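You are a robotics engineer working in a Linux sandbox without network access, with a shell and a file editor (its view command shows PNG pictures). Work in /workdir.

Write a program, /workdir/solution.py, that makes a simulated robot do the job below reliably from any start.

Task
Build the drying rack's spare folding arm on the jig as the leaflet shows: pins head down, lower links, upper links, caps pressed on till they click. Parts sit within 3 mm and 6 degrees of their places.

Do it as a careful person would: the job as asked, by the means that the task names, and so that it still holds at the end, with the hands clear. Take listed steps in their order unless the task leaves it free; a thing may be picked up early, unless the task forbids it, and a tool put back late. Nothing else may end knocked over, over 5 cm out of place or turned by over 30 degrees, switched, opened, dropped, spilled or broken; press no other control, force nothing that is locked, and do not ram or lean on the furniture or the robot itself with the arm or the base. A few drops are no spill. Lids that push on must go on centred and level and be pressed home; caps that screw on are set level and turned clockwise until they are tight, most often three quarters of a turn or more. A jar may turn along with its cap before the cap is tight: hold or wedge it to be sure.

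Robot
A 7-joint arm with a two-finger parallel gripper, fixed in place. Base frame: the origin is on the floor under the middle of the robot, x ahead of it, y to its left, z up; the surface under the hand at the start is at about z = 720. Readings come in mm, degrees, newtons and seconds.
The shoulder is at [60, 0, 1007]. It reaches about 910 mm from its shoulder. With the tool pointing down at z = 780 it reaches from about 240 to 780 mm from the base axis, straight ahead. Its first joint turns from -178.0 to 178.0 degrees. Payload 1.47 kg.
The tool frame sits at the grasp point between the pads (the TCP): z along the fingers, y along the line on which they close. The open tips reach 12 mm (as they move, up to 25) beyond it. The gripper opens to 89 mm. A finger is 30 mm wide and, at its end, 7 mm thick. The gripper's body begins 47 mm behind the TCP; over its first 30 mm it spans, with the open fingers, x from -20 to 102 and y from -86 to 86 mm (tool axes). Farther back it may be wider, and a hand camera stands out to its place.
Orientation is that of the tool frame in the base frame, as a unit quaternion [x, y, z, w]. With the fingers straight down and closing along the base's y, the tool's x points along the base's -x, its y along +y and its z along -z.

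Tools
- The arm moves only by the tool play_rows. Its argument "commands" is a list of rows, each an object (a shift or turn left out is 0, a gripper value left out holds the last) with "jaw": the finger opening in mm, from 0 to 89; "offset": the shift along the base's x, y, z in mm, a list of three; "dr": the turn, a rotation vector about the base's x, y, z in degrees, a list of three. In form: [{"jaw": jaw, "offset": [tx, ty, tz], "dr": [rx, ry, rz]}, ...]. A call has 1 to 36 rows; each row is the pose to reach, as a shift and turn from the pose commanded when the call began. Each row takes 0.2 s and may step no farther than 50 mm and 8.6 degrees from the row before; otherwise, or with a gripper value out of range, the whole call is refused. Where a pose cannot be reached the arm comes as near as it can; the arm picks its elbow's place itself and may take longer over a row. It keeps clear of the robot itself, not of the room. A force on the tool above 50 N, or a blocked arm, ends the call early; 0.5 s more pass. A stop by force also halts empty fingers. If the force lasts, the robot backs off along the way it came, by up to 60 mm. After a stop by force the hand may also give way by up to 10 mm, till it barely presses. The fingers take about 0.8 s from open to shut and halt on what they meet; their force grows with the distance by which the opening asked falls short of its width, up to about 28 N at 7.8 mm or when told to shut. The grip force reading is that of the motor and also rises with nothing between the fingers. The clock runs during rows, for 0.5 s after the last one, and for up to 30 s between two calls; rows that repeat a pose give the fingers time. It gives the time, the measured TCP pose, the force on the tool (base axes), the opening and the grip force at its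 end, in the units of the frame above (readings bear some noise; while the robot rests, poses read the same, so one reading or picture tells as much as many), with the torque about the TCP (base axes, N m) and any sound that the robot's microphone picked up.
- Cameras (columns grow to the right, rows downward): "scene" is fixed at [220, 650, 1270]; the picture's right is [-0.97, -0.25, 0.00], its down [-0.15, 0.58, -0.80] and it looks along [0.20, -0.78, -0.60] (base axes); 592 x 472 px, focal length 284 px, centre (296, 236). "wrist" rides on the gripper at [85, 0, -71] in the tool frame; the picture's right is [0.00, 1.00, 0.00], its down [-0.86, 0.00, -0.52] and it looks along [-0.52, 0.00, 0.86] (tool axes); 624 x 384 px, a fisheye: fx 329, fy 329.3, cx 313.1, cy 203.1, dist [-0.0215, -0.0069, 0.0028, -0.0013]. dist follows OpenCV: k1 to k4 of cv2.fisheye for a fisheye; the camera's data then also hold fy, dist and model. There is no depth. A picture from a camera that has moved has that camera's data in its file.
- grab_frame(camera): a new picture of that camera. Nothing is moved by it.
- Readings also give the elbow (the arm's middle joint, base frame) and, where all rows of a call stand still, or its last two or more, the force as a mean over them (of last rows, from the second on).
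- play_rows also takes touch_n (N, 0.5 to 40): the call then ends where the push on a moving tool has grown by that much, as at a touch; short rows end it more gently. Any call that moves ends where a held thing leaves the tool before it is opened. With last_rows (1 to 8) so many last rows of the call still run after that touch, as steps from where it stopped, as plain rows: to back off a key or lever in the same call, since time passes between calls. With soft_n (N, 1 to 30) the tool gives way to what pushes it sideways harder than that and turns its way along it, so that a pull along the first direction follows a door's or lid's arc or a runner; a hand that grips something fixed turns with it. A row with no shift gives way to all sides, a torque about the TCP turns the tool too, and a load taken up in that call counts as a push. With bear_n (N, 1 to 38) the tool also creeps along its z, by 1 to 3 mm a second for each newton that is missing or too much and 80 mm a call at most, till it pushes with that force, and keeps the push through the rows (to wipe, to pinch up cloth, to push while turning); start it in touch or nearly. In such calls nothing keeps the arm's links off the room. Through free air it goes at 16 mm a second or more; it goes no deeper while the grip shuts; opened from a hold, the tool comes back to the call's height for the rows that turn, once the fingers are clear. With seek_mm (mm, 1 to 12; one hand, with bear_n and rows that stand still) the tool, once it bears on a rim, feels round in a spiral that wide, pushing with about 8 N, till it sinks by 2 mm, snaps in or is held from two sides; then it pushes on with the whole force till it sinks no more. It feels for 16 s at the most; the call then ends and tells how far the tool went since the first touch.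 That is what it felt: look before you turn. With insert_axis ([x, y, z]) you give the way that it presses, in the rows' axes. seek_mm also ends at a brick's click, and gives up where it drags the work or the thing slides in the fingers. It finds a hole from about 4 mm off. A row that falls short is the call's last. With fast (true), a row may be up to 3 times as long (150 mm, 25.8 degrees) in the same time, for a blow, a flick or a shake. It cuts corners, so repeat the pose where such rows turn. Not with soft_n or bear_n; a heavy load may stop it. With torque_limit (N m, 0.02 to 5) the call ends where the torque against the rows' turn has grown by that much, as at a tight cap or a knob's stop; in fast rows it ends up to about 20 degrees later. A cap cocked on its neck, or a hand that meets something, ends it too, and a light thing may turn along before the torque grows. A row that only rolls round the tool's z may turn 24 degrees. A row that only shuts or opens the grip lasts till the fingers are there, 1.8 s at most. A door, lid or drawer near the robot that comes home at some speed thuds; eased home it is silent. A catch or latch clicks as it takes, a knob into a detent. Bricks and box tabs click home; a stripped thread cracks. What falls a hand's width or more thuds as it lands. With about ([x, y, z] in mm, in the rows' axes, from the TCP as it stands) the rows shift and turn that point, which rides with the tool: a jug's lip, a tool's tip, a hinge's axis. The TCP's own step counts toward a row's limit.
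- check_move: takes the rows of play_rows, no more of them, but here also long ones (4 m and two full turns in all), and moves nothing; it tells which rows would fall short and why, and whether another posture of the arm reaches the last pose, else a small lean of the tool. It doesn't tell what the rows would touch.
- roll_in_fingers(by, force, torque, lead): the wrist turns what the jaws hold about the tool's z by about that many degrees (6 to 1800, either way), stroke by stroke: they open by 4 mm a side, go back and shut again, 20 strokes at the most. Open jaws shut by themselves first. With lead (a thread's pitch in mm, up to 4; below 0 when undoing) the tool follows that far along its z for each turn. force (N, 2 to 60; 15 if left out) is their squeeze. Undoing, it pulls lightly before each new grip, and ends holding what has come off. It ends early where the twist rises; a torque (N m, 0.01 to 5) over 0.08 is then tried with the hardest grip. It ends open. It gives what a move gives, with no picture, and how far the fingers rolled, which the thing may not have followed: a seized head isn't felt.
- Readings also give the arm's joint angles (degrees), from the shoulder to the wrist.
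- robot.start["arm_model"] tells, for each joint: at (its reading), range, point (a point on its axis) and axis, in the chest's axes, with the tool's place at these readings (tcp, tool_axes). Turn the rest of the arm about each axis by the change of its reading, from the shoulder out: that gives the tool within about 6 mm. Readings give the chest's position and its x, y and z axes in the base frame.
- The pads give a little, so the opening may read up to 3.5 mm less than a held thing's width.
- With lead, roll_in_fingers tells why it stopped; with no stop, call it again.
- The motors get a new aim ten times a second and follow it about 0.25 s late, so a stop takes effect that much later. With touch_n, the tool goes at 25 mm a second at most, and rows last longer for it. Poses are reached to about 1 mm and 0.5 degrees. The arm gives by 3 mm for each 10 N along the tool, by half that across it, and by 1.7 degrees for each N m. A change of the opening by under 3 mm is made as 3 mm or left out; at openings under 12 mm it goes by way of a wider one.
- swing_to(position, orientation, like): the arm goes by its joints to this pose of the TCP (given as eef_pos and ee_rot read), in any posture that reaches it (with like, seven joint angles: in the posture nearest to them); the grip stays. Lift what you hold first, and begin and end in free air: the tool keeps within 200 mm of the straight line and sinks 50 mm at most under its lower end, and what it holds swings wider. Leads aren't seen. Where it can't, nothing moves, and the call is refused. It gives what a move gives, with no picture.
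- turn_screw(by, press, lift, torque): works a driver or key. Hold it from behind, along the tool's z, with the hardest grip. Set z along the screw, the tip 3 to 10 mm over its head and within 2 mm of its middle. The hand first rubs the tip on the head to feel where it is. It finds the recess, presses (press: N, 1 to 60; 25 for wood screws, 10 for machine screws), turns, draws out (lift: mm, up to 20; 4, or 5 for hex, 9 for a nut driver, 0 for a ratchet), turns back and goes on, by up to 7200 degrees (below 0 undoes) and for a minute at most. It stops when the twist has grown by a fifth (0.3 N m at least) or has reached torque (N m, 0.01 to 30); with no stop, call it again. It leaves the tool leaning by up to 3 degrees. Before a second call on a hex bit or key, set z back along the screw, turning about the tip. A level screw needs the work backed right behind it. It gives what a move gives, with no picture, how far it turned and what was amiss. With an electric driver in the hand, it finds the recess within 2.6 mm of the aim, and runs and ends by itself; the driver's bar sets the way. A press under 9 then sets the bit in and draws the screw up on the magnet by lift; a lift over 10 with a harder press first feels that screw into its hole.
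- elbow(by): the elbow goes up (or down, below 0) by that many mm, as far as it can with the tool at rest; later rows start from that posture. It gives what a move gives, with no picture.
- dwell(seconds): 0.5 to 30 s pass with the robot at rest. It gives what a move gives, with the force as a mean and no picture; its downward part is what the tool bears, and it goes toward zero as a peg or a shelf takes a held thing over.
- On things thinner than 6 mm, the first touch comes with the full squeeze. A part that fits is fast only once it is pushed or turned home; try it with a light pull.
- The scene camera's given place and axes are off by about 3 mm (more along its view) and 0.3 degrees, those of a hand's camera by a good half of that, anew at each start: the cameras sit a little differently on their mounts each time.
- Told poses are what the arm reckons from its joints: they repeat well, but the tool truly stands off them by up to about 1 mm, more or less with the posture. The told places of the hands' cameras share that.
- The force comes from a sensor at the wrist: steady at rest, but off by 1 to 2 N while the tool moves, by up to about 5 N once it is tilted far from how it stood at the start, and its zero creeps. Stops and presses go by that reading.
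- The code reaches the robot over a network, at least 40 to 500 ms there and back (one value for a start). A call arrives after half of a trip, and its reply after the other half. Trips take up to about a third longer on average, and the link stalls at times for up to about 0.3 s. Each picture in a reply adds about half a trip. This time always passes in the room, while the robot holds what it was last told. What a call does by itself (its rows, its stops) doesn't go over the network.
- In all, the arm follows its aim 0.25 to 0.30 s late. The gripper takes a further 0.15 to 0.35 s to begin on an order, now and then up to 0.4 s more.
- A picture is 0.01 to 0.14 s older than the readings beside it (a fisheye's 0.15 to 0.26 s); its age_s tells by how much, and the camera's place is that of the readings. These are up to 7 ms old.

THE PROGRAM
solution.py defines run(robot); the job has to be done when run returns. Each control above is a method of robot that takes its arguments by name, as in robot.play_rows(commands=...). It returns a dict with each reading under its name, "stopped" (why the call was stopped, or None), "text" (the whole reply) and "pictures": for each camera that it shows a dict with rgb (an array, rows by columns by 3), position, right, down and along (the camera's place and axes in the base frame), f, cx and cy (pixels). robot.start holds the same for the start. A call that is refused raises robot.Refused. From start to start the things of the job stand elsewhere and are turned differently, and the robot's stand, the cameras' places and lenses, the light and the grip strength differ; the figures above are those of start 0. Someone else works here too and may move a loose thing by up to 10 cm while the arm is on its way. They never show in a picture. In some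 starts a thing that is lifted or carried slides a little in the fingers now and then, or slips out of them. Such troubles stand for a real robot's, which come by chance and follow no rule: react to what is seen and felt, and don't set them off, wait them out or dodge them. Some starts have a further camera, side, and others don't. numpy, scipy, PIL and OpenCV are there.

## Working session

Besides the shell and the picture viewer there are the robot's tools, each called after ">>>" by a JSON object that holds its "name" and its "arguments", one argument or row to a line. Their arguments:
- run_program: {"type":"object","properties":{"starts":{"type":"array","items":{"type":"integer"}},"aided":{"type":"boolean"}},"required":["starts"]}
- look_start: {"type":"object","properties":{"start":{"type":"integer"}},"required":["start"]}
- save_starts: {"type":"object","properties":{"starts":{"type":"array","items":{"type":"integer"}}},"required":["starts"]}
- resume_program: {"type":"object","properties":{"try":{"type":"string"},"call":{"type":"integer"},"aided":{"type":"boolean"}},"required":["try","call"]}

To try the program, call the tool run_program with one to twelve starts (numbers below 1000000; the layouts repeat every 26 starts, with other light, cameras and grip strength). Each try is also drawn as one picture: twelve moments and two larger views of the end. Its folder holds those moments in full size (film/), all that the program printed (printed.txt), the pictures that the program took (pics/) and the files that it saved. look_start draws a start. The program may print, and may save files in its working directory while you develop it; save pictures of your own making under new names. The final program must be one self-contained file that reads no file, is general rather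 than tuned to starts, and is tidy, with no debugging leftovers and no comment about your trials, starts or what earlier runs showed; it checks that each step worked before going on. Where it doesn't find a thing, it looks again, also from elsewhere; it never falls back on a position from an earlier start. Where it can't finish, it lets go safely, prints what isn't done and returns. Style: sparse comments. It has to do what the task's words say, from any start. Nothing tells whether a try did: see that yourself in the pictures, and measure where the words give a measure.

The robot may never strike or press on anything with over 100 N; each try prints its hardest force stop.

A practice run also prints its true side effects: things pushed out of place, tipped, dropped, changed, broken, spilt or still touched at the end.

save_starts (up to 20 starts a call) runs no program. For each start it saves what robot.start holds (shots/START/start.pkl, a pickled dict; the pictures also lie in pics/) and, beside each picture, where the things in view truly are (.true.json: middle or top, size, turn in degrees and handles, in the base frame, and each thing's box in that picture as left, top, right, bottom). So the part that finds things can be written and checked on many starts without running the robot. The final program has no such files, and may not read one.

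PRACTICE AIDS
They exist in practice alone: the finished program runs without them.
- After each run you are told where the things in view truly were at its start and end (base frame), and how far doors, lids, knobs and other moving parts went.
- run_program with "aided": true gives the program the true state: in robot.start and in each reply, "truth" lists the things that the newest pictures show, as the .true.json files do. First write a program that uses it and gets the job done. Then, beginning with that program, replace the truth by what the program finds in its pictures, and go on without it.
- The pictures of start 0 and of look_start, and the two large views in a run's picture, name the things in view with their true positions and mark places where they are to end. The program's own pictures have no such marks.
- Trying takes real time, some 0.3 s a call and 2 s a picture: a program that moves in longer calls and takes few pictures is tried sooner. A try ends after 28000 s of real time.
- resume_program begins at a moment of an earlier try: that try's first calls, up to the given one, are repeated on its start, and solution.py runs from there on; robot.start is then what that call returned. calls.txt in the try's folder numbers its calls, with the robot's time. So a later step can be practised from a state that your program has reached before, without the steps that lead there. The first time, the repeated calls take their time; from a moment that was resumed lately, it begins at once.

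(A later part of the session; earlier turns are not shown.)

```bash
cd /workdir && cat src/c_find.py
```

```text
def wood_colour(views):
    grid = Grid((300, -500), (700, 500), 4.)
    colours = np.concatenate([colour[seen] for colour, seen in (view.read(grid.points(TABLE)) for view in views)])
    return np.median(colours[colours[:, 0] > np.median(colours[:, 0])], 0).astype(np.float32)


def find_jig(views):
    """The jig, by its four pale rings, with its centre at the height of their tops."""
    grid, best = Grid((330, -330), (790, 330), 2.), (.25, None, None)
    for view in views:
        colour, seen = view.read(grid.points(SOCKET_TOP))
        light = np.ascontiguousarray(colour[..., 3])
        rings = np.minimum(grid.mean(light, 9, 13) - grid.mean(light, 19, 24), .7) * seen
        rings = cv2.dilate(rings, grid.ring(0, 3))
        for yaw in range(-45, 46, 3):
            shifts = np.rint(Plate(np.zeros(3), yaw).place(SOCKETS)[:, :2] / grid.step).astype(int)
            each = [np.roll(rings, -shift, (0, 1)) for shift in shifts]
            score = (np.min(each, 0) + np.mean(each, 0)) / 2
            if score.max() > best[0]:
                best = score.max(), grid.xy[np.unravel_index(score.argmax(), score.shape)], yaw
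    if best[1] is None:
        return None
    pose, value = climb(flat_score(views, JIG_OUTLINE), [*best[1], SOCKET_TOP, best[2]], [3, 3, 0, 3], (3, 1.2), 12)
    return Plate(pose[:3], pose[3]) if value > .3 else None


def calibrate(views, jig):
    """Corrects the camera's mount, which all views share, from where they show the sockets; returns the jig."""
    sights, mount = [], views[0].mount
    for view in views:
        for local, socket in zip(SOCKETS, jig.place(SOCKETS)):
            reach = np.linalg.norm(socket - view.eye) / 250
            if reach < 1.5 and view.read(circle(socket, 19, 12)[None, :, :3])[1].all():
                pose, value = climb(flat_score([view], socket_outline(np.zeros(3))), [*socket, 0], [1.5, 1.5, 0, 0],
                                    (2.5, reach), 9, 60)
                if value > .3:
                    sights.append((view, local, view.project(pose[:3])))

    def misses(x):
        mount[:] = x[4:]
        plate = Plate(x[:3], x[3])
        pixels = [view.project(plate.place(local)) - pixel for view, local, pixel in sights]
        return np.r_[np.ravel(pixels) / .3, (x[2] - SOCKET_TOP) / .5, x[4:7] / 2, x[7:] / .25]

    def slopes(x):
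        return np.transpose([(misses(x + step) - misses(x - step)) / .1 for step in .05 * np.eye(len(x))])
    x = least_squares(misses, np.r_[jig.centre, jig.yaw, mount], slopes, loss='soft_l1').x
    mount[:] = x[4:]
    return Plate(at(x, SOCKET_TOP), x[3])


def best_turns(grid, scores, yaws, least, spacing):
    """Peaks of a stack of maps, one for each yaw, as (score, xy, yaw)."""
    index = np.argmax(scores, 0)
    return [(value, xy, yaws[grid.lookup(index, xy)]) for value, xy in grid.peaks(np.max(scores, 0), least, spacing)]


def find_boards(views, wood):
    grid, yaws = Grid((200, -750), (950, 750), 5.), np.arange(-45, 45, 5)
    colours, seen = zip(*(view.read(grid.points(BOARD_TOP)) for view in views))
    painted = np.clip((wood[1] - np.array(colours)[..., 1] - .08) / .1, 0, 1)
    painted = ((painted * seen).sum(0) / np.maximum(np.sum(seen, 0), 1)).astype(np.float32)
    x, y = BOARD_HALF
    scores = [2.5 * grid.box_mean(painted, yaw, (-x, x), (-y, y))
              - 2 * grid.box_mean(painted, yaw, (-x - 20, x + 20), (-y - 20, y + 20)) for yaw in yaws]
    boards = []
    for _, xy, yaw in best_turns(grid, scores, yaws, .3, 120)[:4]:
        pose, value = climb(flat_score(views, BOARD_OUTLINE), [*xy, BOARD_TOP, yaw], [6, 6, 0, 3], (7, 1.5), 14)
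        if value > .42 and all(apart(pose, board.centre) > 100 for board in boards):
            boards.append(Plate(pose[:3], pose[3], BOARD_HALF))
    return boards


def fit_link(views, guess, spread=(6, 6, 5, 3, 3), reach=(4, .9)):
    start = [*guess.centre, yaw_of(guess.axis), 90 - guess.tilt]
    pose, value = climb(flat_score(views, LINK_OUTLINE), start, spread, reach, 16, 160)
    axis = turn([0, 0, pose[3]]) @ turn([0, -pose[4], 0])[:, 0]
    return Part(LINK, pose[:3], axis, value)


def squareness(views, link):
    """Above zero if the end that the link's axis points to is the square one."""
    side = np.cross(UP, link.axis)
    total = 0.
    for end in (1, -1):
        for view in views:
            probes = np.array([[[7.6, 7.6], [3.5, 7], [13, 13]], [[7.6, -7.6], [3.5, -7], [13, -13]]])
            colour, seen = view.read(link.centre + end * (PITCH + probes[..., :1]) * link.axis + probes[..., 1:] * side)
            corner, face, beyond = np.moveaxis(colour, 1, 0)
            share = ((corner - beyond) * (face - beyond)).sum(1) / (((face - beyond) ** 2).sum(1) + .05)
            total += end * ((np.clip(share, 0, 1) - .5) * seen.all(1)).sum()
    return total / len(views)


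def spot_links(view, wood):
    """Guesses of links, from pale bars."""
    grid, yaws = Grid(view.eye[:2] - 400, view.eye[:2] + 400, 3.), np.arange(0, 180, 5)
    colour, seen = view.read(grid.points(RAIL_TOP))
    colour = colour - wood
    pale = colour[..., 3] - 2 * np.maximum(np.hypot(colour[..., 0] + .27, 1.5 * (colour[..., 1] + .13)) - .12, 0)
    pale = np.clip(pale, -.8, .4) * seen
    length = (-PITCH - 6, PITCH + 6)
    scores = [grid.box_mean(pale, yaw, length, (-6, 6))
              - np.maximum(*(grid.box_mean(pale, yaw, length, ys) for ys in ((-22, -14), (14, 22)))) for yaw in yaws]
    return [Part(LINK, at(xy, RAIL_TOP), heading(yaw), value)
            for value, xy, yaw in best_turns(grid, scores, yaws, .4, 30)]


def tall_things(views, wood, grid, plates):
    """A safe guess of the heights of what is neither bare table nor a plate, nor small."""
    points = grid.points(TABLE)
    known = np.zeros(points.shape[:2], np.uint8)
    for view in views:
        colour, seen = view.read(points)
        yellow, red, light, _ = np.moveaxis(grid.mean(colour, 0, 4) - wood, 2, 0)
        known |= seen & (abs(yellow - .03) < .15) & (abs(red) < .085) & (light > -.6)
    known = cv2.morphologyEx(known, cv2.MORPH_OPEN, grid.ring(0, 8))
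    for plate in plates:
        known |= plate.distance(points) < 12
    unknown = cv2.morphologyEx(1 - known, cv2.MORPH_OPEN, grid.ring(0, 22))
    unknown = cv2.morphologyEx(unknown, cv2.MORPH_CLOSE, grid.ring(0, 30))
    depth = ndimage.distance_transform_edt(unknown) * grid.step
    return (TABLE + np.minimum(unknown * 20 + 3 * depth, 280)).astype(np.float32)


def refit(plate, views, outline):
    """Follows small shifts of a plate."""
    score, known = flat_score(views, outline), np.r_[plate.centre, plate.yaw]
    pose, value = climb(lambda poses, reach: score(poses, reach) - .003 * np.linalg.norm(poses - known, axis=1),
                        known, [2, 2, 0, .7], (2.5, .8), 10, 80)
    if value > .25:
        plate.centre, plate.yaw = pose[:3], pose[3]


def nearest_views(views, point, count):
    def remoteness(view):
        return np.linalg.norm(view.eye - point) + 1000 * (~view.read(circle(point, 15, 8)[None, :, :3])[1]).mean()
    return sorted(views, key=remoteness)[:count]


class Scene:
    """What is known of the table: fixtures, loose parts and those that are built in."""

    def __init__(self, wood, jig):
        self.wood, self.jig, self.grid = wood, jig, Grid((140, -800), (1000, 800), 4.)
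        self.boards, self.loose, self.built, self.marks, self.tall = [], [], [], [], None

    @property
    def plates(self):
        return [Plate(at(self.jig.centre, JIG_TOP), self.jig.yaw, JIG_HALF)] + self.boards

    def placed(self, seat):
        return seat.moved(turn([0, 0, self.jig.yaw]), self.jig.centre)

    @property
    def links(self):
        return [self.placed(seat) for seat in self.built if seat.kind == LINK]

    def on_jig(self, part, margin=0.):
        return self.plates[0].distance(part.hull()).min() <= margin

    def outline(self):
        """The edges of the jig and of the links on it."""
        rows, edge = JIG_OUTLINE, LINK_EDGES
        for link in (seat for seat in self.built if seat.kind == LINK):
            frame, free = turn([0, 0, yaw_of(link.axis)]).T, link.from_middle_line(rows[:, :3]) > LINK_HALF + 2
            rows = np.vstack([rows[free], np.c_[link.centre + edge[:, :3] @ frame, edge[:, 3:6] @ frame, edge[:, 6]]])
        return rows

    def sight_jig(self, views):
        """Where the views show the jig, which may have been moved; None if they don't."""
        score, known = flat_score(views, self.outline()), np.r_[self.jig.centre, self.jig.yaw]
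        for spread, reach, count in ((2, 2.5, 100), (25, 10, 600), (50, 14, 1200), (75, 16, 2500)):
            pose, value = climb(score, known, [spread, spread, 0, spread / 6], (reach, 1.2), 16, count)
            if value > .45:
                return Plate(pose[:3], pose[3])
        return None

    def has_moved(self, jig):
        return apart(jig.centre, self.jig.centre) > 2.4 or abs(jig.yaw - self.jig.yaw) > 1.3

    def sits(self, views, seat):
        """Whether the views show a part on its seat."""
        target = self.placed(seat)
        if seat.kind == LINK:
            part = fit_link(views, target, (3, 3, 3, 1, 2), (2.5, .8))
        else:
            score = round_score(views, SUNK_PIN if seat.kind == PIN else CAP, self.wood)
            pose, value = climb(score, [*target.centre, *UP], [2, 2, 3, .1, .1, 0], (2., .7))
            part = Part(seat.kind, pose[:3], unit(pose[3:]), value)
        return bool(part.score > FIT[seat.kind] and apart(part.centre, target.centre) < 3.5
                    and abs(part.centre[2] - target.centre[2]) < 3.5
                    and angle(part.axis, target.axis) < (4 if seat.kind == LINK else 10))

    def fixtures(self):
        rails = [Plate(centre, board.yaw, RAIL_HALF) for board in self.boards for centre in board.place(RAILS)]
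        return self.plates + rails + [Plate(centre, radius=SOCKET_OUTER) for centre in self.jig.place(SOCKETS)]

    def blocks(self, skip):
        blocks = self.fixtures()
        for part in self.loose + [self.placed(seat) for seat in self.built]:
            if part not in skip:
                hull, yaw = part.hull(), yaw_of(part.axis)
                reach = abs((hull - part.centre) @ turn([0, 0, yaw]))[:, :2].max(0)
                radius = reach.min() * (.9 if abs(part.axis[2]) > .9 else .3)
                blocks.append(Plate(at(part.centre, hull[:, 2].max()), yaw, reach - radius, radius))
        return blocks

    def clearance(self, points, skip=()):
        """The least room that each set of points has, beside or above things; the table itself doesn't count."""
        tall = self.grid.lookup(self.tall, points)
        room = np.where(tall > TABLE, points[..., 2] - tall, 99.)
        middle = points.reshape(-1, 3).mean(0)
        extent, lowest = np.linalg.norm((points - middle)[..., :2], axis=-1).max(), points[..., 2].min()
        for block in self.blocks(skip):
            if block.centre[2] > lowest - 10 and block.distance(middle) < extent + 25:
                room = np.minimum(room, np.maximum(block.distance(points), 2.5 * (points[..., 2] - block.centre[2])))
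        return room.min(-1)

    def levels(self, point, within):
        """Heights of the surfaces that a thing near this point may rest on."""
        under = {block.centre[2] for block in self.blocks(self.loose) if block.distance(point) < within}
        rim = circle(point, within, 12)[:, :3]
        covered = any(plate.distance(rim).max() <= 0 for plate in self.plates)
        return sorted(under if covered else under | {TABLE})

    def is_tall(self, point):
        return self.grid.lookup(self.tall, np.asarray(point)) > TABLE + 40

    def measure(self, views, guess):
        """Fits a part near a guess and lets it rest on the surface that it nearly touches."""
        if guess.kind == LINK:
            return self.measure_link([view.without(self.links) for view in views], guess)
        part = fit_round(views, guess.kind, guess.centre, self.wood, self.levels(guess.centre, 15))
        bottom = part.hull()[:, 2].min()
        sink = min((bottom - level for level in self.levels(part.centre, 5)), key=abs)
        if abs(sink) < 4.5:
            sight = np.mean([(view.eye - part.centre) / (view.eye - part.centre)[2] for view in views], 0)
            part.centre = part.centre - sink * sight
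        return part

    def measure_link(self, views, guess):
        guesses, eye = [guess], views[0].eye
        if self.on_jig(guess) and guess.centre[2] <= RAIL_TOP:
            guesses += [guess.moved(np.eye(3), (eye - guess.centre) * lift / (eye - guess.centre)[2]) for lift in (14, 26)]
        link = max((fit_link(views, guess) for guess in guesses), key=lambda fit: fit.score)
        if link.score < .7:
            shifted = [fit_link(views, link.moved(np.eye(3), s * PITCH * link.axis)) for s in (-1, 1)]
            link = max([link] + shifted, key=lambda fit: fit.score)
        top = min((level + LINK_THICK for level in (TABLE, BOARD_TOP, JIG_TOP, RAIL_TOP)),
                  key=lambda level: abs(level - link.centre[2]))
        if abs(top - link.centre[2]) < 4 and abs(link.axis[2]) < .04:
            level = Part(LINK, at(link.centre, top), heading(yaw_of(link.axis)))
            link = fit_link(views, level, (1.5, 1.5, 0, .7, 0), (1.5, .9))
        if squareness(views, link) < 0:
            link.axis = -link.axis
        return link

    def lies_flat(self, link):
        """Whether both long edges of a link rest on the same level."""
        tops = [max([TABLE] + [block.centre[2] for block in self.fixtures() if block.distance(edge).min() < 3])
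                for edge in link.hull().reshape(2, -1, 3)]
        return abs(link.axis[2]) < .01 and all(abs(link.centre[2] - LINK_THICK - top) < 1 for top in tops)

    def is_known(self, find, skip=None):
        """Whether a find is just a socket, a mark or some part that is already accounted for."""
        others = [part for part in self.loose + [self.placed(seat) for seat in self.built] if part is not skip]
        links = [part for part in others if part.kind == LINK]
        if find.kind == LINK:
            return any(link.from_middle_line(find.centre) < 12 and abs(find.axis @ link.axis) > .99 for link in links)
        places = [part.centre for part in others if part.kind in (PIN, find.kind)] + self.marks
        if find.kind == CAP:
            places += list(self.jig.place(SOCKETS))
            if any(link.from_middle_line(find.centre) < LINK_HALF + 2 for link in links):
                return True
        return any(apart(find.centre, place) < 14 for place in places)

    def missing(self, kind):
        return len(SOCKETS) - sum(part.kind == kind for part in self.built + self.loose)

    def guesses(self, view, kind, grid, z=TABLE + 15):
        if kind == LINK:
            return spot_links(view.without(self.links), self.wood)
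        return [Part(kind, at(xy, z), UP, value)
                for value, xy in grid.peaks(spot(view, kind, grid, self.wood, z), SPOT[kind], 12)]

    def search(self, views, grid, z=TABLE + 15):
        """Adds the best finds of the kinds that are not all accounted for."""
        for kind in (kind for kind in (LINK, PIN, CAP) if self.missing(kind) > 0):
            tried, fits = [], []
            for guess in sorted((guess for view in views for guess in self.guesses(view, kind, grid, z)),
                                key=lambda guess: -guess.score):
                fresh = len(tried) < 12 and all(apart(guess.centre, place) > 14 for place in tried)
                if fresh and not self.is_tall(guess.centre) and not self.is_known(guess):
                    tried.append(guess.centre)
                    fits.append(self.measure(nearest_views(views, guess.centre, 3), guess))
            for part in sorted(fits, key=lambda fit: .15 * self.on_jig(fit) - fit.score):
                if self.missing(kind) > 0 and part.score > FIT[kind] and not self.is_known(part):
                    self.loose.append(part)

    def update(self, views):
        """Finds the boards, the tall things and the loose parts anew."""
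        self.boards = find_boards(views, self.wood)
        self.tall, self.loose = tall_things(views, self.wood, self.grid, self.plates), []
        self.search(views, Grid((180, -720), (900, 720), 1.5))

    def review(self, views, pin_seats):
        """Finds anew which of the pins that no link holds sit in their sockets, and what else lies on the jig."""
        for seat in pin_seats:
            if all(link.from_middle_line(self.placed(seat).centre) > LINK_HALF for link in self.links):
                self.built = [other for other in self.built if other is not seat] + [seat] * self.sits(views, seat)
        self.loose = [part for part in self.loose if part.score and not self.on_jig(part)]
        self.search(views, Grid(self.jig.centre - 230, self.jig.centre + 230, 1.5), SOCKET_TOP - 3)

    def follow(self, view, part, radius):
        """Where a view shows a loose part, which may have been moved by up to radius; None if it doesn't."""
        if part.kind == LINK and part.score:
            fit = fit_link([view.without(self.links)], part, (3, 3, 2, 1.5, 1))
            if fit.score > .6 and apart(fit.centre, part.centre) < 8:
                return part
        grid = Grid(part.centre - radius - 20, part.centre + radius + 20, 1.5)
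        guesses = self.guesses(view, part.kind, grid, part.centre[2] + 4)
        for guess in sorted(guesses, key=lambda guess: apart(guess.centre, part.centre))[:6]:
            distance = apart(guess.centre, part.centre)
            if distance < 14 and part.kind != LINK:
                return part
            if distance < radius and not self.is_tall(guess.centre) and not self.is_known(guess, part):
                find = self.measure([view], guess)
                if find.score > FIT[part.kind] and not self.is_known(find, part):
                    return find
        return None
```

```bash
cd /workdir && cat src/d_arm.py src/e_plan.py
```

```text
def finger_points(opening):
    """The outside of the fingers in the tool frame."""
    xs = np.linspace(-PAD_HALF, PAD_HALF, 9)
    return np.concatenate([box_points(xs[::1 if back < 10 else 2], [side * (opening / 2 + out)], [PAD_REACH - back])
                           for side, (out, back) in product((-1, 1), FINGER)])


# The gripper's body, the camera and the wrist in the tool frame.
BODY = np.concatenate([box_points([-20, 20, 60, 102], [-86, -43, 0, 43, 86], [-47]),
                       box_points([112], [-30, 0, 30], [-61, -110])]
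                      + [54 * heading(np.arange(0., 360, 30)) - back * UP for back in (78, 150, 230)])


class Arm:
    def __init__(self, robot):
        self.robot, start = robot, robot.start
        model, origin, chest = start['arm_model'], start['chest position'], np.array(start['chest axes'], float)
        self.zero, self.limits = np.array(model['at']), np.array(model['range']).T
        self.pivots, self.axes = origin + np.array(model['point']) @ chest, unit(model['axis']) @ chest
        self.tool = origin + np.array(model['tcp']) @ chest, (np.array(model['tool_axes']) @ chest).T
        self.jaw, self.held_width, self.clicks = 89., None, 0
        self.note(start)
        self.tare = self.force

    def note(self, reply, aim=None):
        """Takes in a reply; returns whether the call ran to its end."""
        self.position = np.array(reply['eef_pos'], float)
        self.rotation = Rotation.from_quat(reply['ee_rot']).as_matrix()
        self.joints, self.width = np.array(reply['joint angles'], float), reply['grip_width']
        self.aim = aim if aim and not reply['stopped'] else (self.position, self.rotation)
        self.force, heard = np.array(reply['ft_force'], float), str(reply.get('heard'))
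        self.clicks += heard.count('snap') + heard.count('click') - heard.count('pop')
        if self.held_width and self.width < self.held_width / 3:
            self.held_width = None
            raise Dropped
        return not reply['stopped']

    @property
    def yaw(self):
        return yaw_of(self.rotation[:, 1]) + 90

    def forward(self, joints):
        """The tool's position and rotation, and the joints' pivots and axes."""
        rotation, shift, pivots, axes = np.eye(3), np.zeros(3), [], []
        for pivot, axis, step in zip(self.pivots, self.axes, turn(self.axes * (joints - self.zero)[:, None])):
            pivots.append(rotation @ pivot + shift)
            axes.append(rotation @ axis)
            rotation, shift = rotation @ step, shift + rotation @ (pivot - step @ pivot)
        return rotation @ self.tool[0] + shift, rotation @ self.tool[1], np.array(pivots), np.array(axes)

    def posture(self, position, rotation):
        """Joint angles for a pose, with the elbow up and room to all limits; None if there are none."""
        bearing = yaw_of(position - self.pivots[0])
        sideways = rotation[:, 2] @ heading(bearing + 90)
        twist = 40 * np.sign(sideways) * (abs(sideways) > .5)
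        joints, free = np.array([bearing - 1.5 * twist, 10, twist, 120, 0, 60, 0]), [0, 1, 3, 4, 5, 6]
        joints[6] = wrap(bearing - yaw_of(rotation[:, 1]) - 90)
        for _ in range(50):
            reached, turned, pivots, axes = self.forward(joints)
            error = np.r_[(position - reached) / 300, Rotation.from_matrix(rotation @ turned.T).as_rotvec()]
            if abs(error).max() < 3e-4:
                joints[6] = wrap(joints[6])
                inside = (joints > self.limits[0] + 8).all() and (joints < self.limits[1] - 8).all()
                return joints if inside and joints[3] > 32 else None
            slopes = np.vstack([np.cross(axes, reached - pivots).T / 300, axes.T])[:, free]
            step = np.linalg.solve(slopes.T @ slopes + 1e-3 * np.eye(6), slopes.T @ error)
            joints[free] += np.degrees(step * min(1, .3 / abs(step).max()))
        return None

    def swing(self, position, rotation, posture, splits=3):
        try:
            reply = self.robot.swing_to(position=position.tolist(), like=posture.tolist(),
                                        orientation=Rotation.from_matrix(rotation).as_quat().tolist())
        except self.robot.Refused as refusal:
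            if not splits:
                raise Blocked('the arm finds no way') from refusal
            half = (self.joints + posture) / 2
            self.swing(*self.forward(half)[:2], half, splits - 1)
            self.swing(position, rotation, posture, splits - 1)
            return
        if not self.note(reply, (position, rotation)):
            self.rise(self.position[2] + 40)
            raise Blocked('the arm met something on its way')

    def move(self, position, rotation=None, step=25., rest=1, **guard):
        """Goes straight to a pose; returns False if something stopped it."""
        rotation = self.aim[1] if rotation is None else rotation
        shift, spin = position - self.aim[0], Rotation.from_matrix(rotation @ self.aim[1].T).as_rotvec(degrees=True)
        count = int(min(max(np.linalg.norm(shift) / step, np.linalg.norm(spin) / 6), 33)) + 1
        rows = [{'jaw': self.jaw, 'offset': (shift * k / count).tolist(), 'dr': (spin * k / count).tolist()}
                for k in range(1, count + 1)]
        reply = self.robot.play_rows(commands=rows + rows[-1:] * rest, **guard)
        if not self.note(reply, (position, rotation)) and guard and apart(shift, (0, 0)) < 1:
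            self.aim = at(position, self.position[2]), rotation
        return not reply['stopped']

    def lower(self, height, slow_from, force=4.):
        """Goes straight down to a height or to a touch, gently for the last part; returns how far it fell short."""
        place, self.tare = self.aim[0], self.force
        if self.aim[0][2] < slow_from + 1 or self.move(at(place, slow_from), step=5., rest=0, touch_n=6.):
            self.move(at(place, height), step=1.2, touch_n=force)
        return self.position[2] - height

    def rise(self, height):
        self.move(at(self.aim[0], self.aim[0][2] + 20), step=7., rest=0)
        self.aim = at(self.aim[0], self.position[2]), self.aim[1]
        if self.aim[0][2] < height:
            self.move(at(self.aim[0], height))

    def grip(self, jaw, rows=3):
        self.jaw, self.held_width = float(jaw), self.held_width if jaw == 0 else None
        self.note(self.robot.play_rows(commands=[{'jaw': self.jaw}] * rows), self.aim)

    def seek(self):
        """Feels round for the seat that the held part has just missed."""
        self.note(self.robot.play_rows(commands=[{'jaw': self.jaw}] * 3, bear_n=8., seek_mm=5.))
        self.aim = self.position - GIVE * (self.force[2] - self.tare[2]) * UP, self.rotation

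    def push(self, force):
        """Presses down step by step until a click or that force, making up for the arm's give to the side."""
        place, rotation, clicks = self.position, self.rotation, self.clicks
        for _ in range(16):
            load = self.force - self.tare
            if self.clicks > clicks or load[2] > force:
                break
            correction = place - self.position + .15 * load
            self.move(self.aim[0] + at(correction, -3), rotation @ self.rotation.T @ self.aim[1], step=2.)
        self.move(self.position - .5 * UP, self.rotation, step=5.)

    def look(self, mount, jaw=None):
        self.grip(self.jaw if jaw is None else jaw, 2)
        picture = self.robot.grab_frame(camera='wrist')['pictures']['wrist']
        return View(picture, self.position, self.rotation, self.width, mount)


@dataclass
class Pinch:
    """A family of grips on a spot of a part. Shifts are the spot's place along the pads; the first are the best."""
    cost: float
    spot: np.ndarray
    tips: float
    yaws: np.ndarray
    shifts: tuple
    openings: tuple
    ready: bool = False
    endwise: bool = False
    tilt: float = 0.


@dataclass
class Grasp:
    cost: float
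    pinch: Pinch
    yaw: float
    position: np.ndarray
    rotation: np.ndarray
    opening: float
    ready: bool


def pinches(part, floor, pinned_end):
    """Ways to take a part: ready to be built in, fit to be turned over, or just good enough to move it.
    Tilted pads reach into a gap with their corners."""
    centre, axis, bottom = part.centre, part.axis, part.hull()[:, 2].min()
    along, anyhow, low = yaw_of(axis), np.arange(0., 360, 10), floor + 1.2
    loosely = along + np.add.outer([0, 180], [0, -10, 10]).ravel()
    widely = along + np.add.outer([0, 180], [0, -10, 10, -22, 22, -34, 34, -45, 45]).ravel()
    corner = dict(shifts=(-12, -8, -16), tilt=45.)
    if part.kind == LINK:
        offsets = (0, 30), (3, 27), (3, 33), (15, -30), (25, 50), (25, 12), (30, -12), (30, -50), (30, 68), (35, -68)
        for (cost, offset), back, depth in product(offsets, (0, 1), (6, 4.2)):
            spot = centre + pinned_end * offset * axis
            yaw = yaw_of(pinned_end * np.sign(offset) * axis) + 180 * back
            yield Pinch(cost + 8 * back + 2 * (6 - depth), spot, max(spot[2] - depth, TABLE + .8), np.array([yaw]), (0,),
                        (36, 28), 20 < abs(offset) < 40)
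    elif part.kind == PIN and part.tilt < 25:
        for cost, height in ((0, 10), (6, 15), (12, 19.5)):
            yield Pinch(cost, centre, bottom + height, anyhow, (0, -5, 5, -9, 9), (26, 18), part.tilt < 8)
    elif part.kind == CAP and abs(axis[2]) > .8:
        if axis[2] < 0:
            yield Pinch(0, centre, bottom + 2.5, anyhow, (-10,), (34, 28))
        for cost, height in ((0, 3), (8, 6.5), (25, 10.3)):
            yield Pinch(cost + 30 * (axis[2] < 0), centre, bottom + height, anyhow, (0, -5, 5, -9, 9), (34, 28),
                        height < 7 and part.tilt < 8)
        yield Pinch(50, centre, bottom + 1.5, anyhow, openings=(34, 28), **corner)
        yield Pinch(60, centre, bottom + 6, anyhow, (-12, -8, -16), (28, 23), tilt=25.)
    elif part.kind == PIN:
        head, shank = centre - 10 * axis, centre + 3 * axis
        yield Pinch(0, shank, max(shank[2] - 6, low), along + np.array([0, -6, 6]), (-6.5,), (28, 22))
        for cost, depth in ((25, 7.3), (32, 3.5)):
            yield Pinch(cost, head, max(head[2] - depth, low), loosely, (0, -6, 6, -11, 11), (28, 23))
            yield Pinch(cost + 2, shank, max(shank[2] - depth, low), loosely, (0, -6, 6, -12, 12), (26, 22))
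        yield Pinch(38, head, max(head[2] - 8, low), widely, openings=(36, 28, 23), **corner)
        yield Pinch(40, shank, max(shank[2] - 8, low), widely, openings=(36, 28, 22), **corner)
        yield Pinch(46, centre, max(centre[2] - 8, low), widely + 90, openings=(42, 35), endwise=True, **corner)
    else:
        yield Pinch(0, centre, max(centre[2] - 7.5, low), along + np.array([0, -6, 6]), (-11,), (34, 28))
        for cost, depth in ((25, 7.5), (32, 3)):
            yield Pinch(cost, centre, max(centre[2] - depth, low), loosely, (0, -6, 6, -11, 11), (34, 28))
        for cost, height in ((28, -5), (36, 1), (48, 4)):
            yield Pinch(cost, centre, centre[2] + height, loosely + 90, (0, -6, 6), (28, 22), endwise=True)
        for cost, depth in ((38, 8), (44, 4.5)):
            tips = max(centre[2] - depth, low)
            yield Pinch(cost, centre, tips, widely, openings=(36, 28), **corner)
            yield Pinch(cost, centre, tips, widely + 90, openings=(34, 24), endwise=True, **corner)


def reach_lean(arm, point):
    """The least outward lean with which the hand gets to a point."""
    bearing = yaw_of(point - arm.pivots[0])
    for lean in range(0, 25, 2):
        if all(arm.posture(at(point, z) + 4 * heading(bearing), hand(bearing, lean)) is not None
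               for z in (point[2] + PAD_REACH, HOVER)):
            return turn(-lean * heading(bearing + 90))
    return np.eye(3)


def plan_grasp(scene, arm, part, pinned_end, handy_yaw):
    """The best grip for which the hand has room, or None."""
    floor = max([level for level in scene.levels(part.centre, 1) if level < part.centre[2]], default=TABLE)
    lean, hull, options = reach_lean(arm, part.centre), part.hull(), []
    square = scene.lies_flat(part) and not scene.on_jig(part) if part.kind == LINK else np.allclose(lean, np.eye(3))
    for pinch in pinches(part, floor, pinned_end):
        rotations = np.array([hand(yaw, pinch.tilt) if pinch.tilt else lean @ hand(yaw) for yaw in pinch.yaws])
        askew = abs(wrap(2 * (pinch.yaws - pinch.yaws[0]))) / 2 * (len(pinch.yaws) < 36)
        for shift, opening in product(pinch.shifts, pinch.openings):
            fingers = finger_points(opening) @ rotations.transpose(0, 2, 1)
            positions = at(pinch.spot, pinch.tips + 3) - rotations @ [shift, 0, PAD_REACH - 3]
            positions[:, 2] = pinch.tips - fingers[..., 2].min(1)
            points = positions[:, None] + np.concatenate([fingers, BODY @ rotations.transpose(0, 2, 1)], 1)
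            x, y, z = np.moveaxis((hull - positions[:, None]) @ rotations, 2, 0)
            spare = opening / 2 - (abs(y) * (abs(x) < PAD_HALF + 1.5) * (z < PAD_REACH + 1)).max(1)
            rooms = np.minimum(scene.clearance(points, [part]), 2 * spare)
            costs = (pinch.cost + .5 * abs(shift - pinch.shifts[0]) + .4 * (pinch.openings[0] - opening) + .5 * askew
                     + np.maximum(0, 7 - rooms) ** 2 + .02 * abs(wrap(pinch.yaws - handy_yaw)))
            for n in np.flatnonzero(rooms > 1):
                repeats = sum(abs(wrap(2 * (pinch.yaws[n] - old.yaw))) < 50 and abs(pinch.tips - old.pinch.tips) < 2.5
                              and apart(positions[n], old.position) < 8 for old in part.missed if old)
                options.append(Grasp(costs[n] + 30 * repeats, pinch, pinch.yaws[n], positions[n], rotations[n], opening,
                                     pinch.ready and square))
    for grasp in sorted(options, key=lambda grasp: grasp.cost)[:200]:
        if all(arm.posture(at(grasp.position, z), grasp.rotation) is not None for z in (grasp.position[2], HOVER)):
            return grasp
    return None


def in_hand(arm, part, pinch):
    """The part in the tool frame, once the pads have centred and aligned it."""
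    held = part.moved(arm.rotation.T, -arm.rotation.T @ arm.position)
    spot, offset = arm.rotation.T @ (pinch.spot - arm.position), (part.centre - pinch.spot) @ part.axis
    held.axis = unit(held.axis * ([0, 1, 0] if pinch.endwise else [1, 0, 1]))
    held.centre = spot * [1, 0, 1] + offset * held.axis
    return held


def righting_tilt(held):
    """The hand's tilt for setting a part down so that it falls upright, or else on its side."""
    if abs(held.axis[1]) > .5:
        return 0.
    upright = np.degrees(np.arctan2(held.axis[0], -held.axis[2]))
    if held.kind == LINK:
        return float(np.clip(wrap(2 * upright - 180) / 2, -25, 25))
    tilts = np.arange(-30., 81)
    downs = np.array([-hand(0, tilt)[2] for tilt in tilts]).T
    lowest = (held.hull() @ downs).max(0)
    tilts = tilts[((BODY @ downs).max(0) < lowest - 1.5) & ((finger_points(0) @ downs).max(0) < lowest + 2)]
    for goal in upright + LYING[held.kind][0] * np.array([0, -1, 1]):
        misses = abs(wrap(tilts - goal))
        if (misses < 36).any():
            return float(tilts[misses.argmin()])
    return 0.
```

```bash
cd /workdir && cat src/f_job.py
```

```text
def seats():
    """The steps in order: name, the part as it must end up on the jig, its pinned end and how far it slides on."""
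    for n, socket in enumerate(SOCKETS, 1):
        yield f'pin {n}', Part(PIN, socket + (13 - SOCKET_DEPTH) * UP, UP), 1, SOCKET_DEPTH
    for layer, name, pairs in ((1, 'lower', ((1, 0), (2, 3))), (2, 'upper', ((1, 3), (2, 0)))):
        for n, (middle, end) in enumerate(pairs, 1):
            towards = unit(SOCKETS[end] - SOCKETS[middle])
            pinned_end = int(np.sign(towards[1]))
            link = Part(LINK, SOCKETS[middle] + layer * LINK_THICK * UP, pinned_end * towards)
            yield f'{name} link {n}', link, pinned_end, 25 - layer * LINK_THICK
    for n, socket in enumerate(SOCKETS, 1):
        yield f'cap {n}', Part(CAP, socket + 18 * UP, UP), 1, 9.


class Job:
    def __init__(self, robot):
        self.arm, self.mount, self.scene, self.held = Arm(robot), np.zeros(6), None, None
        self.steps, self.silent, self.surveys, self.disturbed = list(seats()), [], 0, False

    @property
    def todo(self):
        return [step for step in self.steps if not self.scene or step[1] not in self.scene.built]

    # Moving about

    def hand_points(self, opening):
        return np.concatenate([finger_points(opening), BODY] + ([self.held.hull(-UP)] if self.held else []))

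    def room(self, poses):
        points = self.hand_points(max(self.arm.width, self.arm.jaw))
        points = np.array([position + points @ rotation.T for position, rotation in poses])
        return np.minimum(self.scene.clearance(points), points[..., 2].min(1) - TABLE)

    def can_hover(self, position, rotation):
        return self.arm.posture(position, rotation) is not None and self.room([(position, rotation)])[0] > 10

    def swing(self, position, rotation):
        """Goes to a pose through free air, by a detour if need be."""
        arm, ends = self.arm, [self.arm.aim, (position, rotation)]
        for up, back in ((0, 0), (50, 0), (50, 80), (130, 60), (130, 160)):
            stops = [(p + up * UP - back * unit(at(p, 0)) * (apart(p, (0, 0)) > 520), r) for p, r in ends if up]
            legs = [(*pose, arm.posture(*pose)) for pose in stops + ends[1:]]
            if any(leg[2] is None for leg in legs):
                continue
            postures = [arm.joints] + [leg[2] for leg in legs]
            room = self.room([arm.forward(q)[:2] for a, b in zip(postures, postures[1:])
                              for q in np.linspace(a, b, int(abs(b - a).max() / 4) + 4)])
            if room.min() >= min(10, room[0] - 1, room[-1] - 1):
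                for leg in legs:
                    arm.swing(*leg)
                return
        raise Blocked('there is no free way for the arm')

    def look(self, jaw=None):
        view = self.arm.look(self.mount, jaw)
        if self.held:
            self.check_hold(view)
            view.hide(self.held.moved(view.rotation, view.tcp).hull())
        return view

    def look_from(self, point, rotation, jaw=None):
        self.swing(point, rotation)
        return self.look(jaw)

    def side_view(self, point, yaw):
        """A hover pose that looks at a point from the side opposite to yaw, or as near to that as there is room."""
        lean = reach_lean(self.arm, point)
        for height, offset in product((HOVER, HOVER + 50, HOVER + 110), (150, 120, 90, 60, 30, 0)):
            for side in sorted((yaw + offset, yaw - offset), key=lambda side: abs(wrap(side - yaw_of(point)))):
                if self.can_hover(at(point, height), lean @ hand(side)):
                    return at(point, height), lean @ hand(side)
        raise Blocked('there is no room to look at a part')

    # Finding things

    def overview(self):
        """Pictures of the whole table, from other places each time."""
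        if self.surveys >= 9:
            raise Trouble('a part or the jig is nowhere to be seen')
        far, near = ([(-400, -135, 135, 400), (350, 0, -350)], [(-520, -260, 0, 260, 520), (480, 170, -170, -480)],
                     [(-460, -200, 70, 330), (420, 90, -90, -420)])[self.surveys % 3]
        poses = ([(at((563 - max(abs(y) - 400, 0) / 2, y), 946), hand(y / 25, 31)) for y in far]
                 + [(at((428, y), 966), hand(y / 25, 10)) for y in near])
        self.surveys += 1
        arm, views = self.arm, []
        arm.grip(0)
        if self.scene and arm.position[2] < 940:
            self.swing(at((428, np.clip(arm.position[1], -400, 400)), 966), hand(0))
        for pose in poses:
            arm.swing(*pose, arm.posture(*pose))
            views.append(self.look())
        return views

    def jig_views(self, jig):
        above = at(jig.centre, 850)
        rotations = [hand(yaw) for yaw in (90, 0, -90, -160) if self.can_hover(above, hand(yaw))]
        if not rotations:
            raise Blocked('there is no room over the jig')
        return [self.look_from(above, rotation, None if self.held else 89) for rotation in rotations]

    def first_survey(self):
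        jig = None
        while jig is None:
            views = self.overview()
            jig = find_jig(views)
        self.scene = scene = Scene(wood_colour(views), jig)
        scene.tall = tall_things(views, scene.wood, scene.grid, scene.plates)
        above = self.jig_views(jig)
        for _ in range(2):
            scene.jig = calibrate(views + above, scene.jig)
        scene.update(views)

    def survey(self):
        scene, views = self.scene, self.overview()
        jig = scene.sight_jig(nearest_views(views, scene.jig.centre, 3)) or find_jig(views)
        if jig and scene.has_moved(jig):
            scene.jig = jig
            scene.jig = scene.sight_jig(self.jig_views(jig)) or jig
        scene.update(views)
        self.disturbed = any(scene.on_jig(part) for part in scene.loose) or any(map(scene.missing, GRIP_WIDTH))

    def review(self):
        """Looks the jig over after a mishap; a fallen part that isn't seen there is still expected where it fell."""
        scene = self.scene
        views, fallen = self.jig_views(scene.jig), [part for part in scene.loose if not part.score]
        jig = scene.sight_jig(views)
        if jig and scene.has_moved(jig):
            scene.jig = jig
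        scene.review(views, [step[1] for step in self.steps if step[1].kind == PIN])
        scene.loose += [part for part in fallen if scene.missing(part.kind) > 0]
        self.disturbed = False

    def choose(self, kind, pinned_end):
        """The next part to go for: one that lies on the jig, else the easiest of a kind; None if none is known."""
        scene = self.scene
        strays = [part for part in scene.loose if scene.on_jig(part) and len(part.missed) < 3]
        parts = strays or [part for part in scene.loose if part.kind == kind and len(part.missed) < 5]

        def effort(part):
            grasp = plan_grasp(scene, self.arm, part, pinned_end, 0.)
            return 40 * len(part.missed) + (grasp.cost if grasp else 100) + .03 * apart(part.centre, self.arm.position)
        return min(parts, key=effort, default=None)

    def inspect(self, part, pinned_end):
        """Measures a part from two sides, the last look being from right above the grasp; returns that grasp."""
        scene, arm, views, yaw = self.scene, self.arm, [], yaw_of(part.centre)
        for _ in range(8):
            grasp = plan_grasp(scene, arm, part, pinned_end, yaw)
            yaw = grasp.yaw if grasp else arm.yaw
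            above = grasp and apart(grasp.position, arm.position) < 15 and abs(wrap(grasp.yaw - arm.yaw)) < 12
            if len(views) > 3 or len(views) > 1 and (above or not grasp):
                return grasp
            if grasp and views:
                pose = at(grasp.position, HOVER), grasp.rotation
            else:
                pose = self.side_view(part.centre, yaw)
            views.append(self.look_from(*pose, jaw=60))
            found = scene.follow(views[-1], part, 135)
            if found is None:
                break
            if apart(found.centre, part.centre) > 8:
                views = views[-1:] if apart(found.centre, part.centre) < 25 else []
            if len(views) > 1:
                found = scene.measure(views[-3:], found)
                if found.score < FIT[part.kind]:
                    scene.marks.append(found.centre)
                    break
                for board in scene.boards:
                    if board.distance(part.centre) < 40:
                        refit(board, views, BOARD_OUTLINE)
            part.centre, part.axis, part.score = found.centre, found.axis, found.score
        scene.loose.remove(part)
        return None

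    # Taking and setting down

    def take(self, part, grasp):
        arm, height = self.arm, grasp.position[2]
        arm.jaw = float(grasp.opening)
        if apart(grasp.position, arm.position) > 30 or abs(wrap(grasp.yaw - arm.yaw)) > 20:
            self.swing(at(grasp.position, HOVER), grasp.rotation)
        arm.move(at(grasp.position, HOVER - 10), grasp.rotation, rest=3)
        short = arm.lower(height, part.hull()[:, 2].max() + PAD_REACH + 4)
        if short < 2.5:
            arm.grip(0)
            if arm.width > 4:
                self.held, arm.held_width = in_hand(arm, part, grasp.pinch), arm.width
                self.scene.loose.remove(part)
            else:
                arm.grip(grasp.opening)
        if not self.held:
            part.missed.append(grasp)
        arm.rise(HOVER)

    def free_spot(self, tilt):
        """A pose for setting the held part down on the open table in front of the jig."""
        scene, held = self.scene, self.held
        wish = scene.jig.centre - [170, 0, 0]
        spots = sorted(box_points(np.arange(330, 461, 26), np.arange(-330, 331, 30), [TABLE]),
                       key=lambda spot: abs(spot[0] - wish[0]) + .3 * abs(spot[1] - wish[1]))
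        for margin, spot in product((45, 20), spots):
            if scene.clearance(np.vstack([spot, circle(spot, 15, 8)[:, :3]])) < margin:
                continue
            for yaw in sorted((90, -90, 120, -120), key=lambda yaw: abs(yaw) + .1 * abs(wrap(yaw - self.arm.yaw))):
                rotation = hand(yaw, tilt)
                position = spot - rotation @ held.centre
                position[2] = TABLE - (held.hull(-UP) @ rotation[2]).min()
                points = position + self.hand_points(40) @ rotation.T
                if scene.clearance(points) > 12 and self.arm.posture(position, rotation) is not None \
                        and self.can_hover(at(position, HOVER), rotation):
                    return position, rotation
        raise Trouble('there is no room to set a part down')

    def set_aside(self):
        """Sets the held part down in the open, turned towards upright."""
        arm = self.arm
        position, rotation = self.free_spot(righting_tilt(self.held))
        self.swing(at(position, HOVER), rotation)
        arm.lower(position[2] - 5, position[2] + 12, 3.)
        self.scene.loose.append(self.release(18))

    def release(self, gap):
        """Lets go and rises; returns the part as it was left."""
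        part, self.held = self.held.moved(self.arm.rotation, self.arm.position), None
        self.arm.grip(self.arm.width + gap, 5)
        self.arm.rise(HOVER)
        return part

    def fetch(self, kind, pinned_end):
        """One go at taking a part, or what is in its way; returns whether it is held ready to be built in."""
        part = self.choose(kind, pinned_end)
        if part is None:
            self.survey()
            return False
        try:
            grasp = self.inspect(part, pinned_end)
            if grasp is None and part in self.scene.loose:
                part.missed.append(None)
                near = [other for other in self.scene.loose
                        if other is not part and other.kind != LINK and apart(other.centre, part.centre) < 70]
                if near:
                    part = min(near, key=lambda other: apart(other.centre, part.centre))
                    grasp = self.inspect(part, pinned_end)
            if grasp:
                self.disturbed = part.kind == LINK and self.scene.on_jig(part)
                self.take(part, grasp)
        except Blocked:
            part.missed.append(None)
            raise
        return self.held and part.kind == kind and grasp.ready and abs(self.arm.width - GRIP_WIDTH[kind]) < 2

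    # Building in

    def pose_for(self, seat):
        """The tool's pose with the held part on its seat."""
        target, held = self.scene.placed(seat), self.held
        if held.kind == LINK:
            yaws = [yaw_of(target.axis * np.sign(held.axis[0]))]
            tilt = np.degrees(np.arctan(held.axis[2] / held.axis[0]))
        else:
            yaws, tilt = (0, -45, 45, -90, 90), np.degrees(np.arctan2(held.axis[0], -held.axis[2]))
        for rotation in (hand(yaw, tilt) for yaw in yaws):
            position = target.centre - rotation @ held.centre
            if self.can_hover(at(position, HOVER), rotation):
                return position, rotation
        raise Blocked('there is no room over the jig')

    def check_hold(self, view):
        """Allows for a link having slid in the fingers."""
        known = self.held.moved(view.rotation, view.tcp)
        if known.kind == LINK:
            link = fit_link([view], known, (4, 4, 3, 1, 4), (3, .6))
            if link.score > .6 and (np.linalg.norm(link.centre - known.centre) > 2.5 or angle(link.axis, known.axis) > 4):
                held = link.moved(view.rotation.T, -view.rotation.T @ view.tcp)
                self.held.centre, self.held.axis = held.centre * [1, 0, 1], unit(held.axis * [1, 0, 1])

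    def line_up(self, seat):
        """Hovers with the held part over its seat, checking grip and jig; returns the height at which it is home."""
        scene = self.scene
        position, rotation = self.pose_for(seat)
        jig = scene.sight_jig([self.look_from(at(position, HOVER), rotation)])
        if jig is None or scene.has_moved(jig):
            jig = scene.sight_jig(self.jig_views(jig or scene.jig))
            if jig is None:
                self.survey()
            scene.jig = jig or scene.jig
            position, rotation = self.pose_for(seat)
            self.look_from(at(position, HOVER), rotation)
        position, rotation = self.pose_for(seat)
        self.arm.move(at(position, HOVER - 5), rotation, rest=2)
        return position[2]

    def install(self, seat, depth):
        """Lowers the held part onto its seat, feeling for it if need be; returns whether it went on."""
        arm, clicks = self.arm, self.arm.clicks
        for _ in range(2):
            home = self.line_up(seat)
            if arm.lower(home - 3, home + depth + 5, 3.5) > 2 + ENGAGED[seat.kind]:
                arm.seek()
            if arm.position[2] < home + ENGAGED[seat.kind] or arm.clicks > clicks:
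                if seat.kind == CAP and arm.clicks == clicks:
                    arm.push(HELD_FORCE)
                return True
            arm.rise(HOVER)
        self.disturbed = True
        return False

    def press_home(self, cap):
        """Presses on a cap with the shut fingertips; returns whether it clicked."""
        arm, clicks, top = self.arm, self.arm.clicks, cap.centre[2] + 7 + PAD_REACH
        self.swing(at(cap.centre, HOVER), hand(0))
        arm.grip(0)
        arm.lower(top - 4, top + 10)
        arm.push(FULL_FORCE)
        arm.rise(HOVER)
        return arm.clicks > clicks

    def verify(self, seat):
        """Looks whether a part sits on its seat."""
        scene, views = self.scene, [self.look(60)]
        if seat.kind != LINK or not scene.sits(views, seat):
            with suppress(Blocked):
                views.append(self.look_from(*self.side_view(scene.placed(seat).centre, self.arm.yaw)))
        return scene.sits(views, seat)

    def attempt(self, name, seat, pinned_end, depth):
        """One go at a step; returns whether the step is done."""
        arm, clicks = self.arm, self.arm.clicks
        try:
            if self.held:
                self.set_aside()
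            if self.disturbed:
                self.review()
                return False
            if not self.fetch(seat.kind, pinned_end) or not self.install(seat, depth):
                return False
            part = self.release(10)
        except Blocked:
            return False
        except Dropped:
            part, self.held = self.held.moved(arm.rotation, arm.position), None
            part.centre[2] = BOARD_TOP + 7
            arm.rise(HOVER)
        target = self.scene.placed(seat)
        if part.kind == seat.kind and apart(part.centre, target.centre) < 15:
            if seat.kind == CAP and arm.clicks > clicks:
                return True
            if self.verify(seat):
                if seat.kind == CAP and not self.press_home(target):
                    self.silent.append(name)
                return True
        part.score = 0.
        self.scene.loose.append(part)
        self.disturbed |= self.scene.on_jig(part, 20)
        return False

    def build(self):
        self.first_survey()
        tries = 0
        while self.todo:
            step, tries = self.todo[0], tries + 1
            if tries > 130:
                raise Trouble('too many tries have failed')
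            if self.attempt(*step):
                self.scene.built.append(step[1])

    def withdraw(self):
        """Puts down whatever is held and takes the hand away."""
        arm = self.arm
        with suppress(Trouble, Dropped):
            if self.held:
                self.set_aside()
        if arm.held_width:
            arm.held_width = None
            arm.lower(TABLE + PAD_REACH, HOVER)
            self.release(18)
        arm.rise(900)


def run(robot):
    job = Job(robot)
    try:
        job.build()
    except Trouble as trouble:
        print(f'Not done: {", ".join(step[0] for step in job.todo)} ({trouble}).')
    if job.silent:
        print(f'Pressed on, but no click was heard: {", ".join(job.silent)}.')
    job.withdraw()
```

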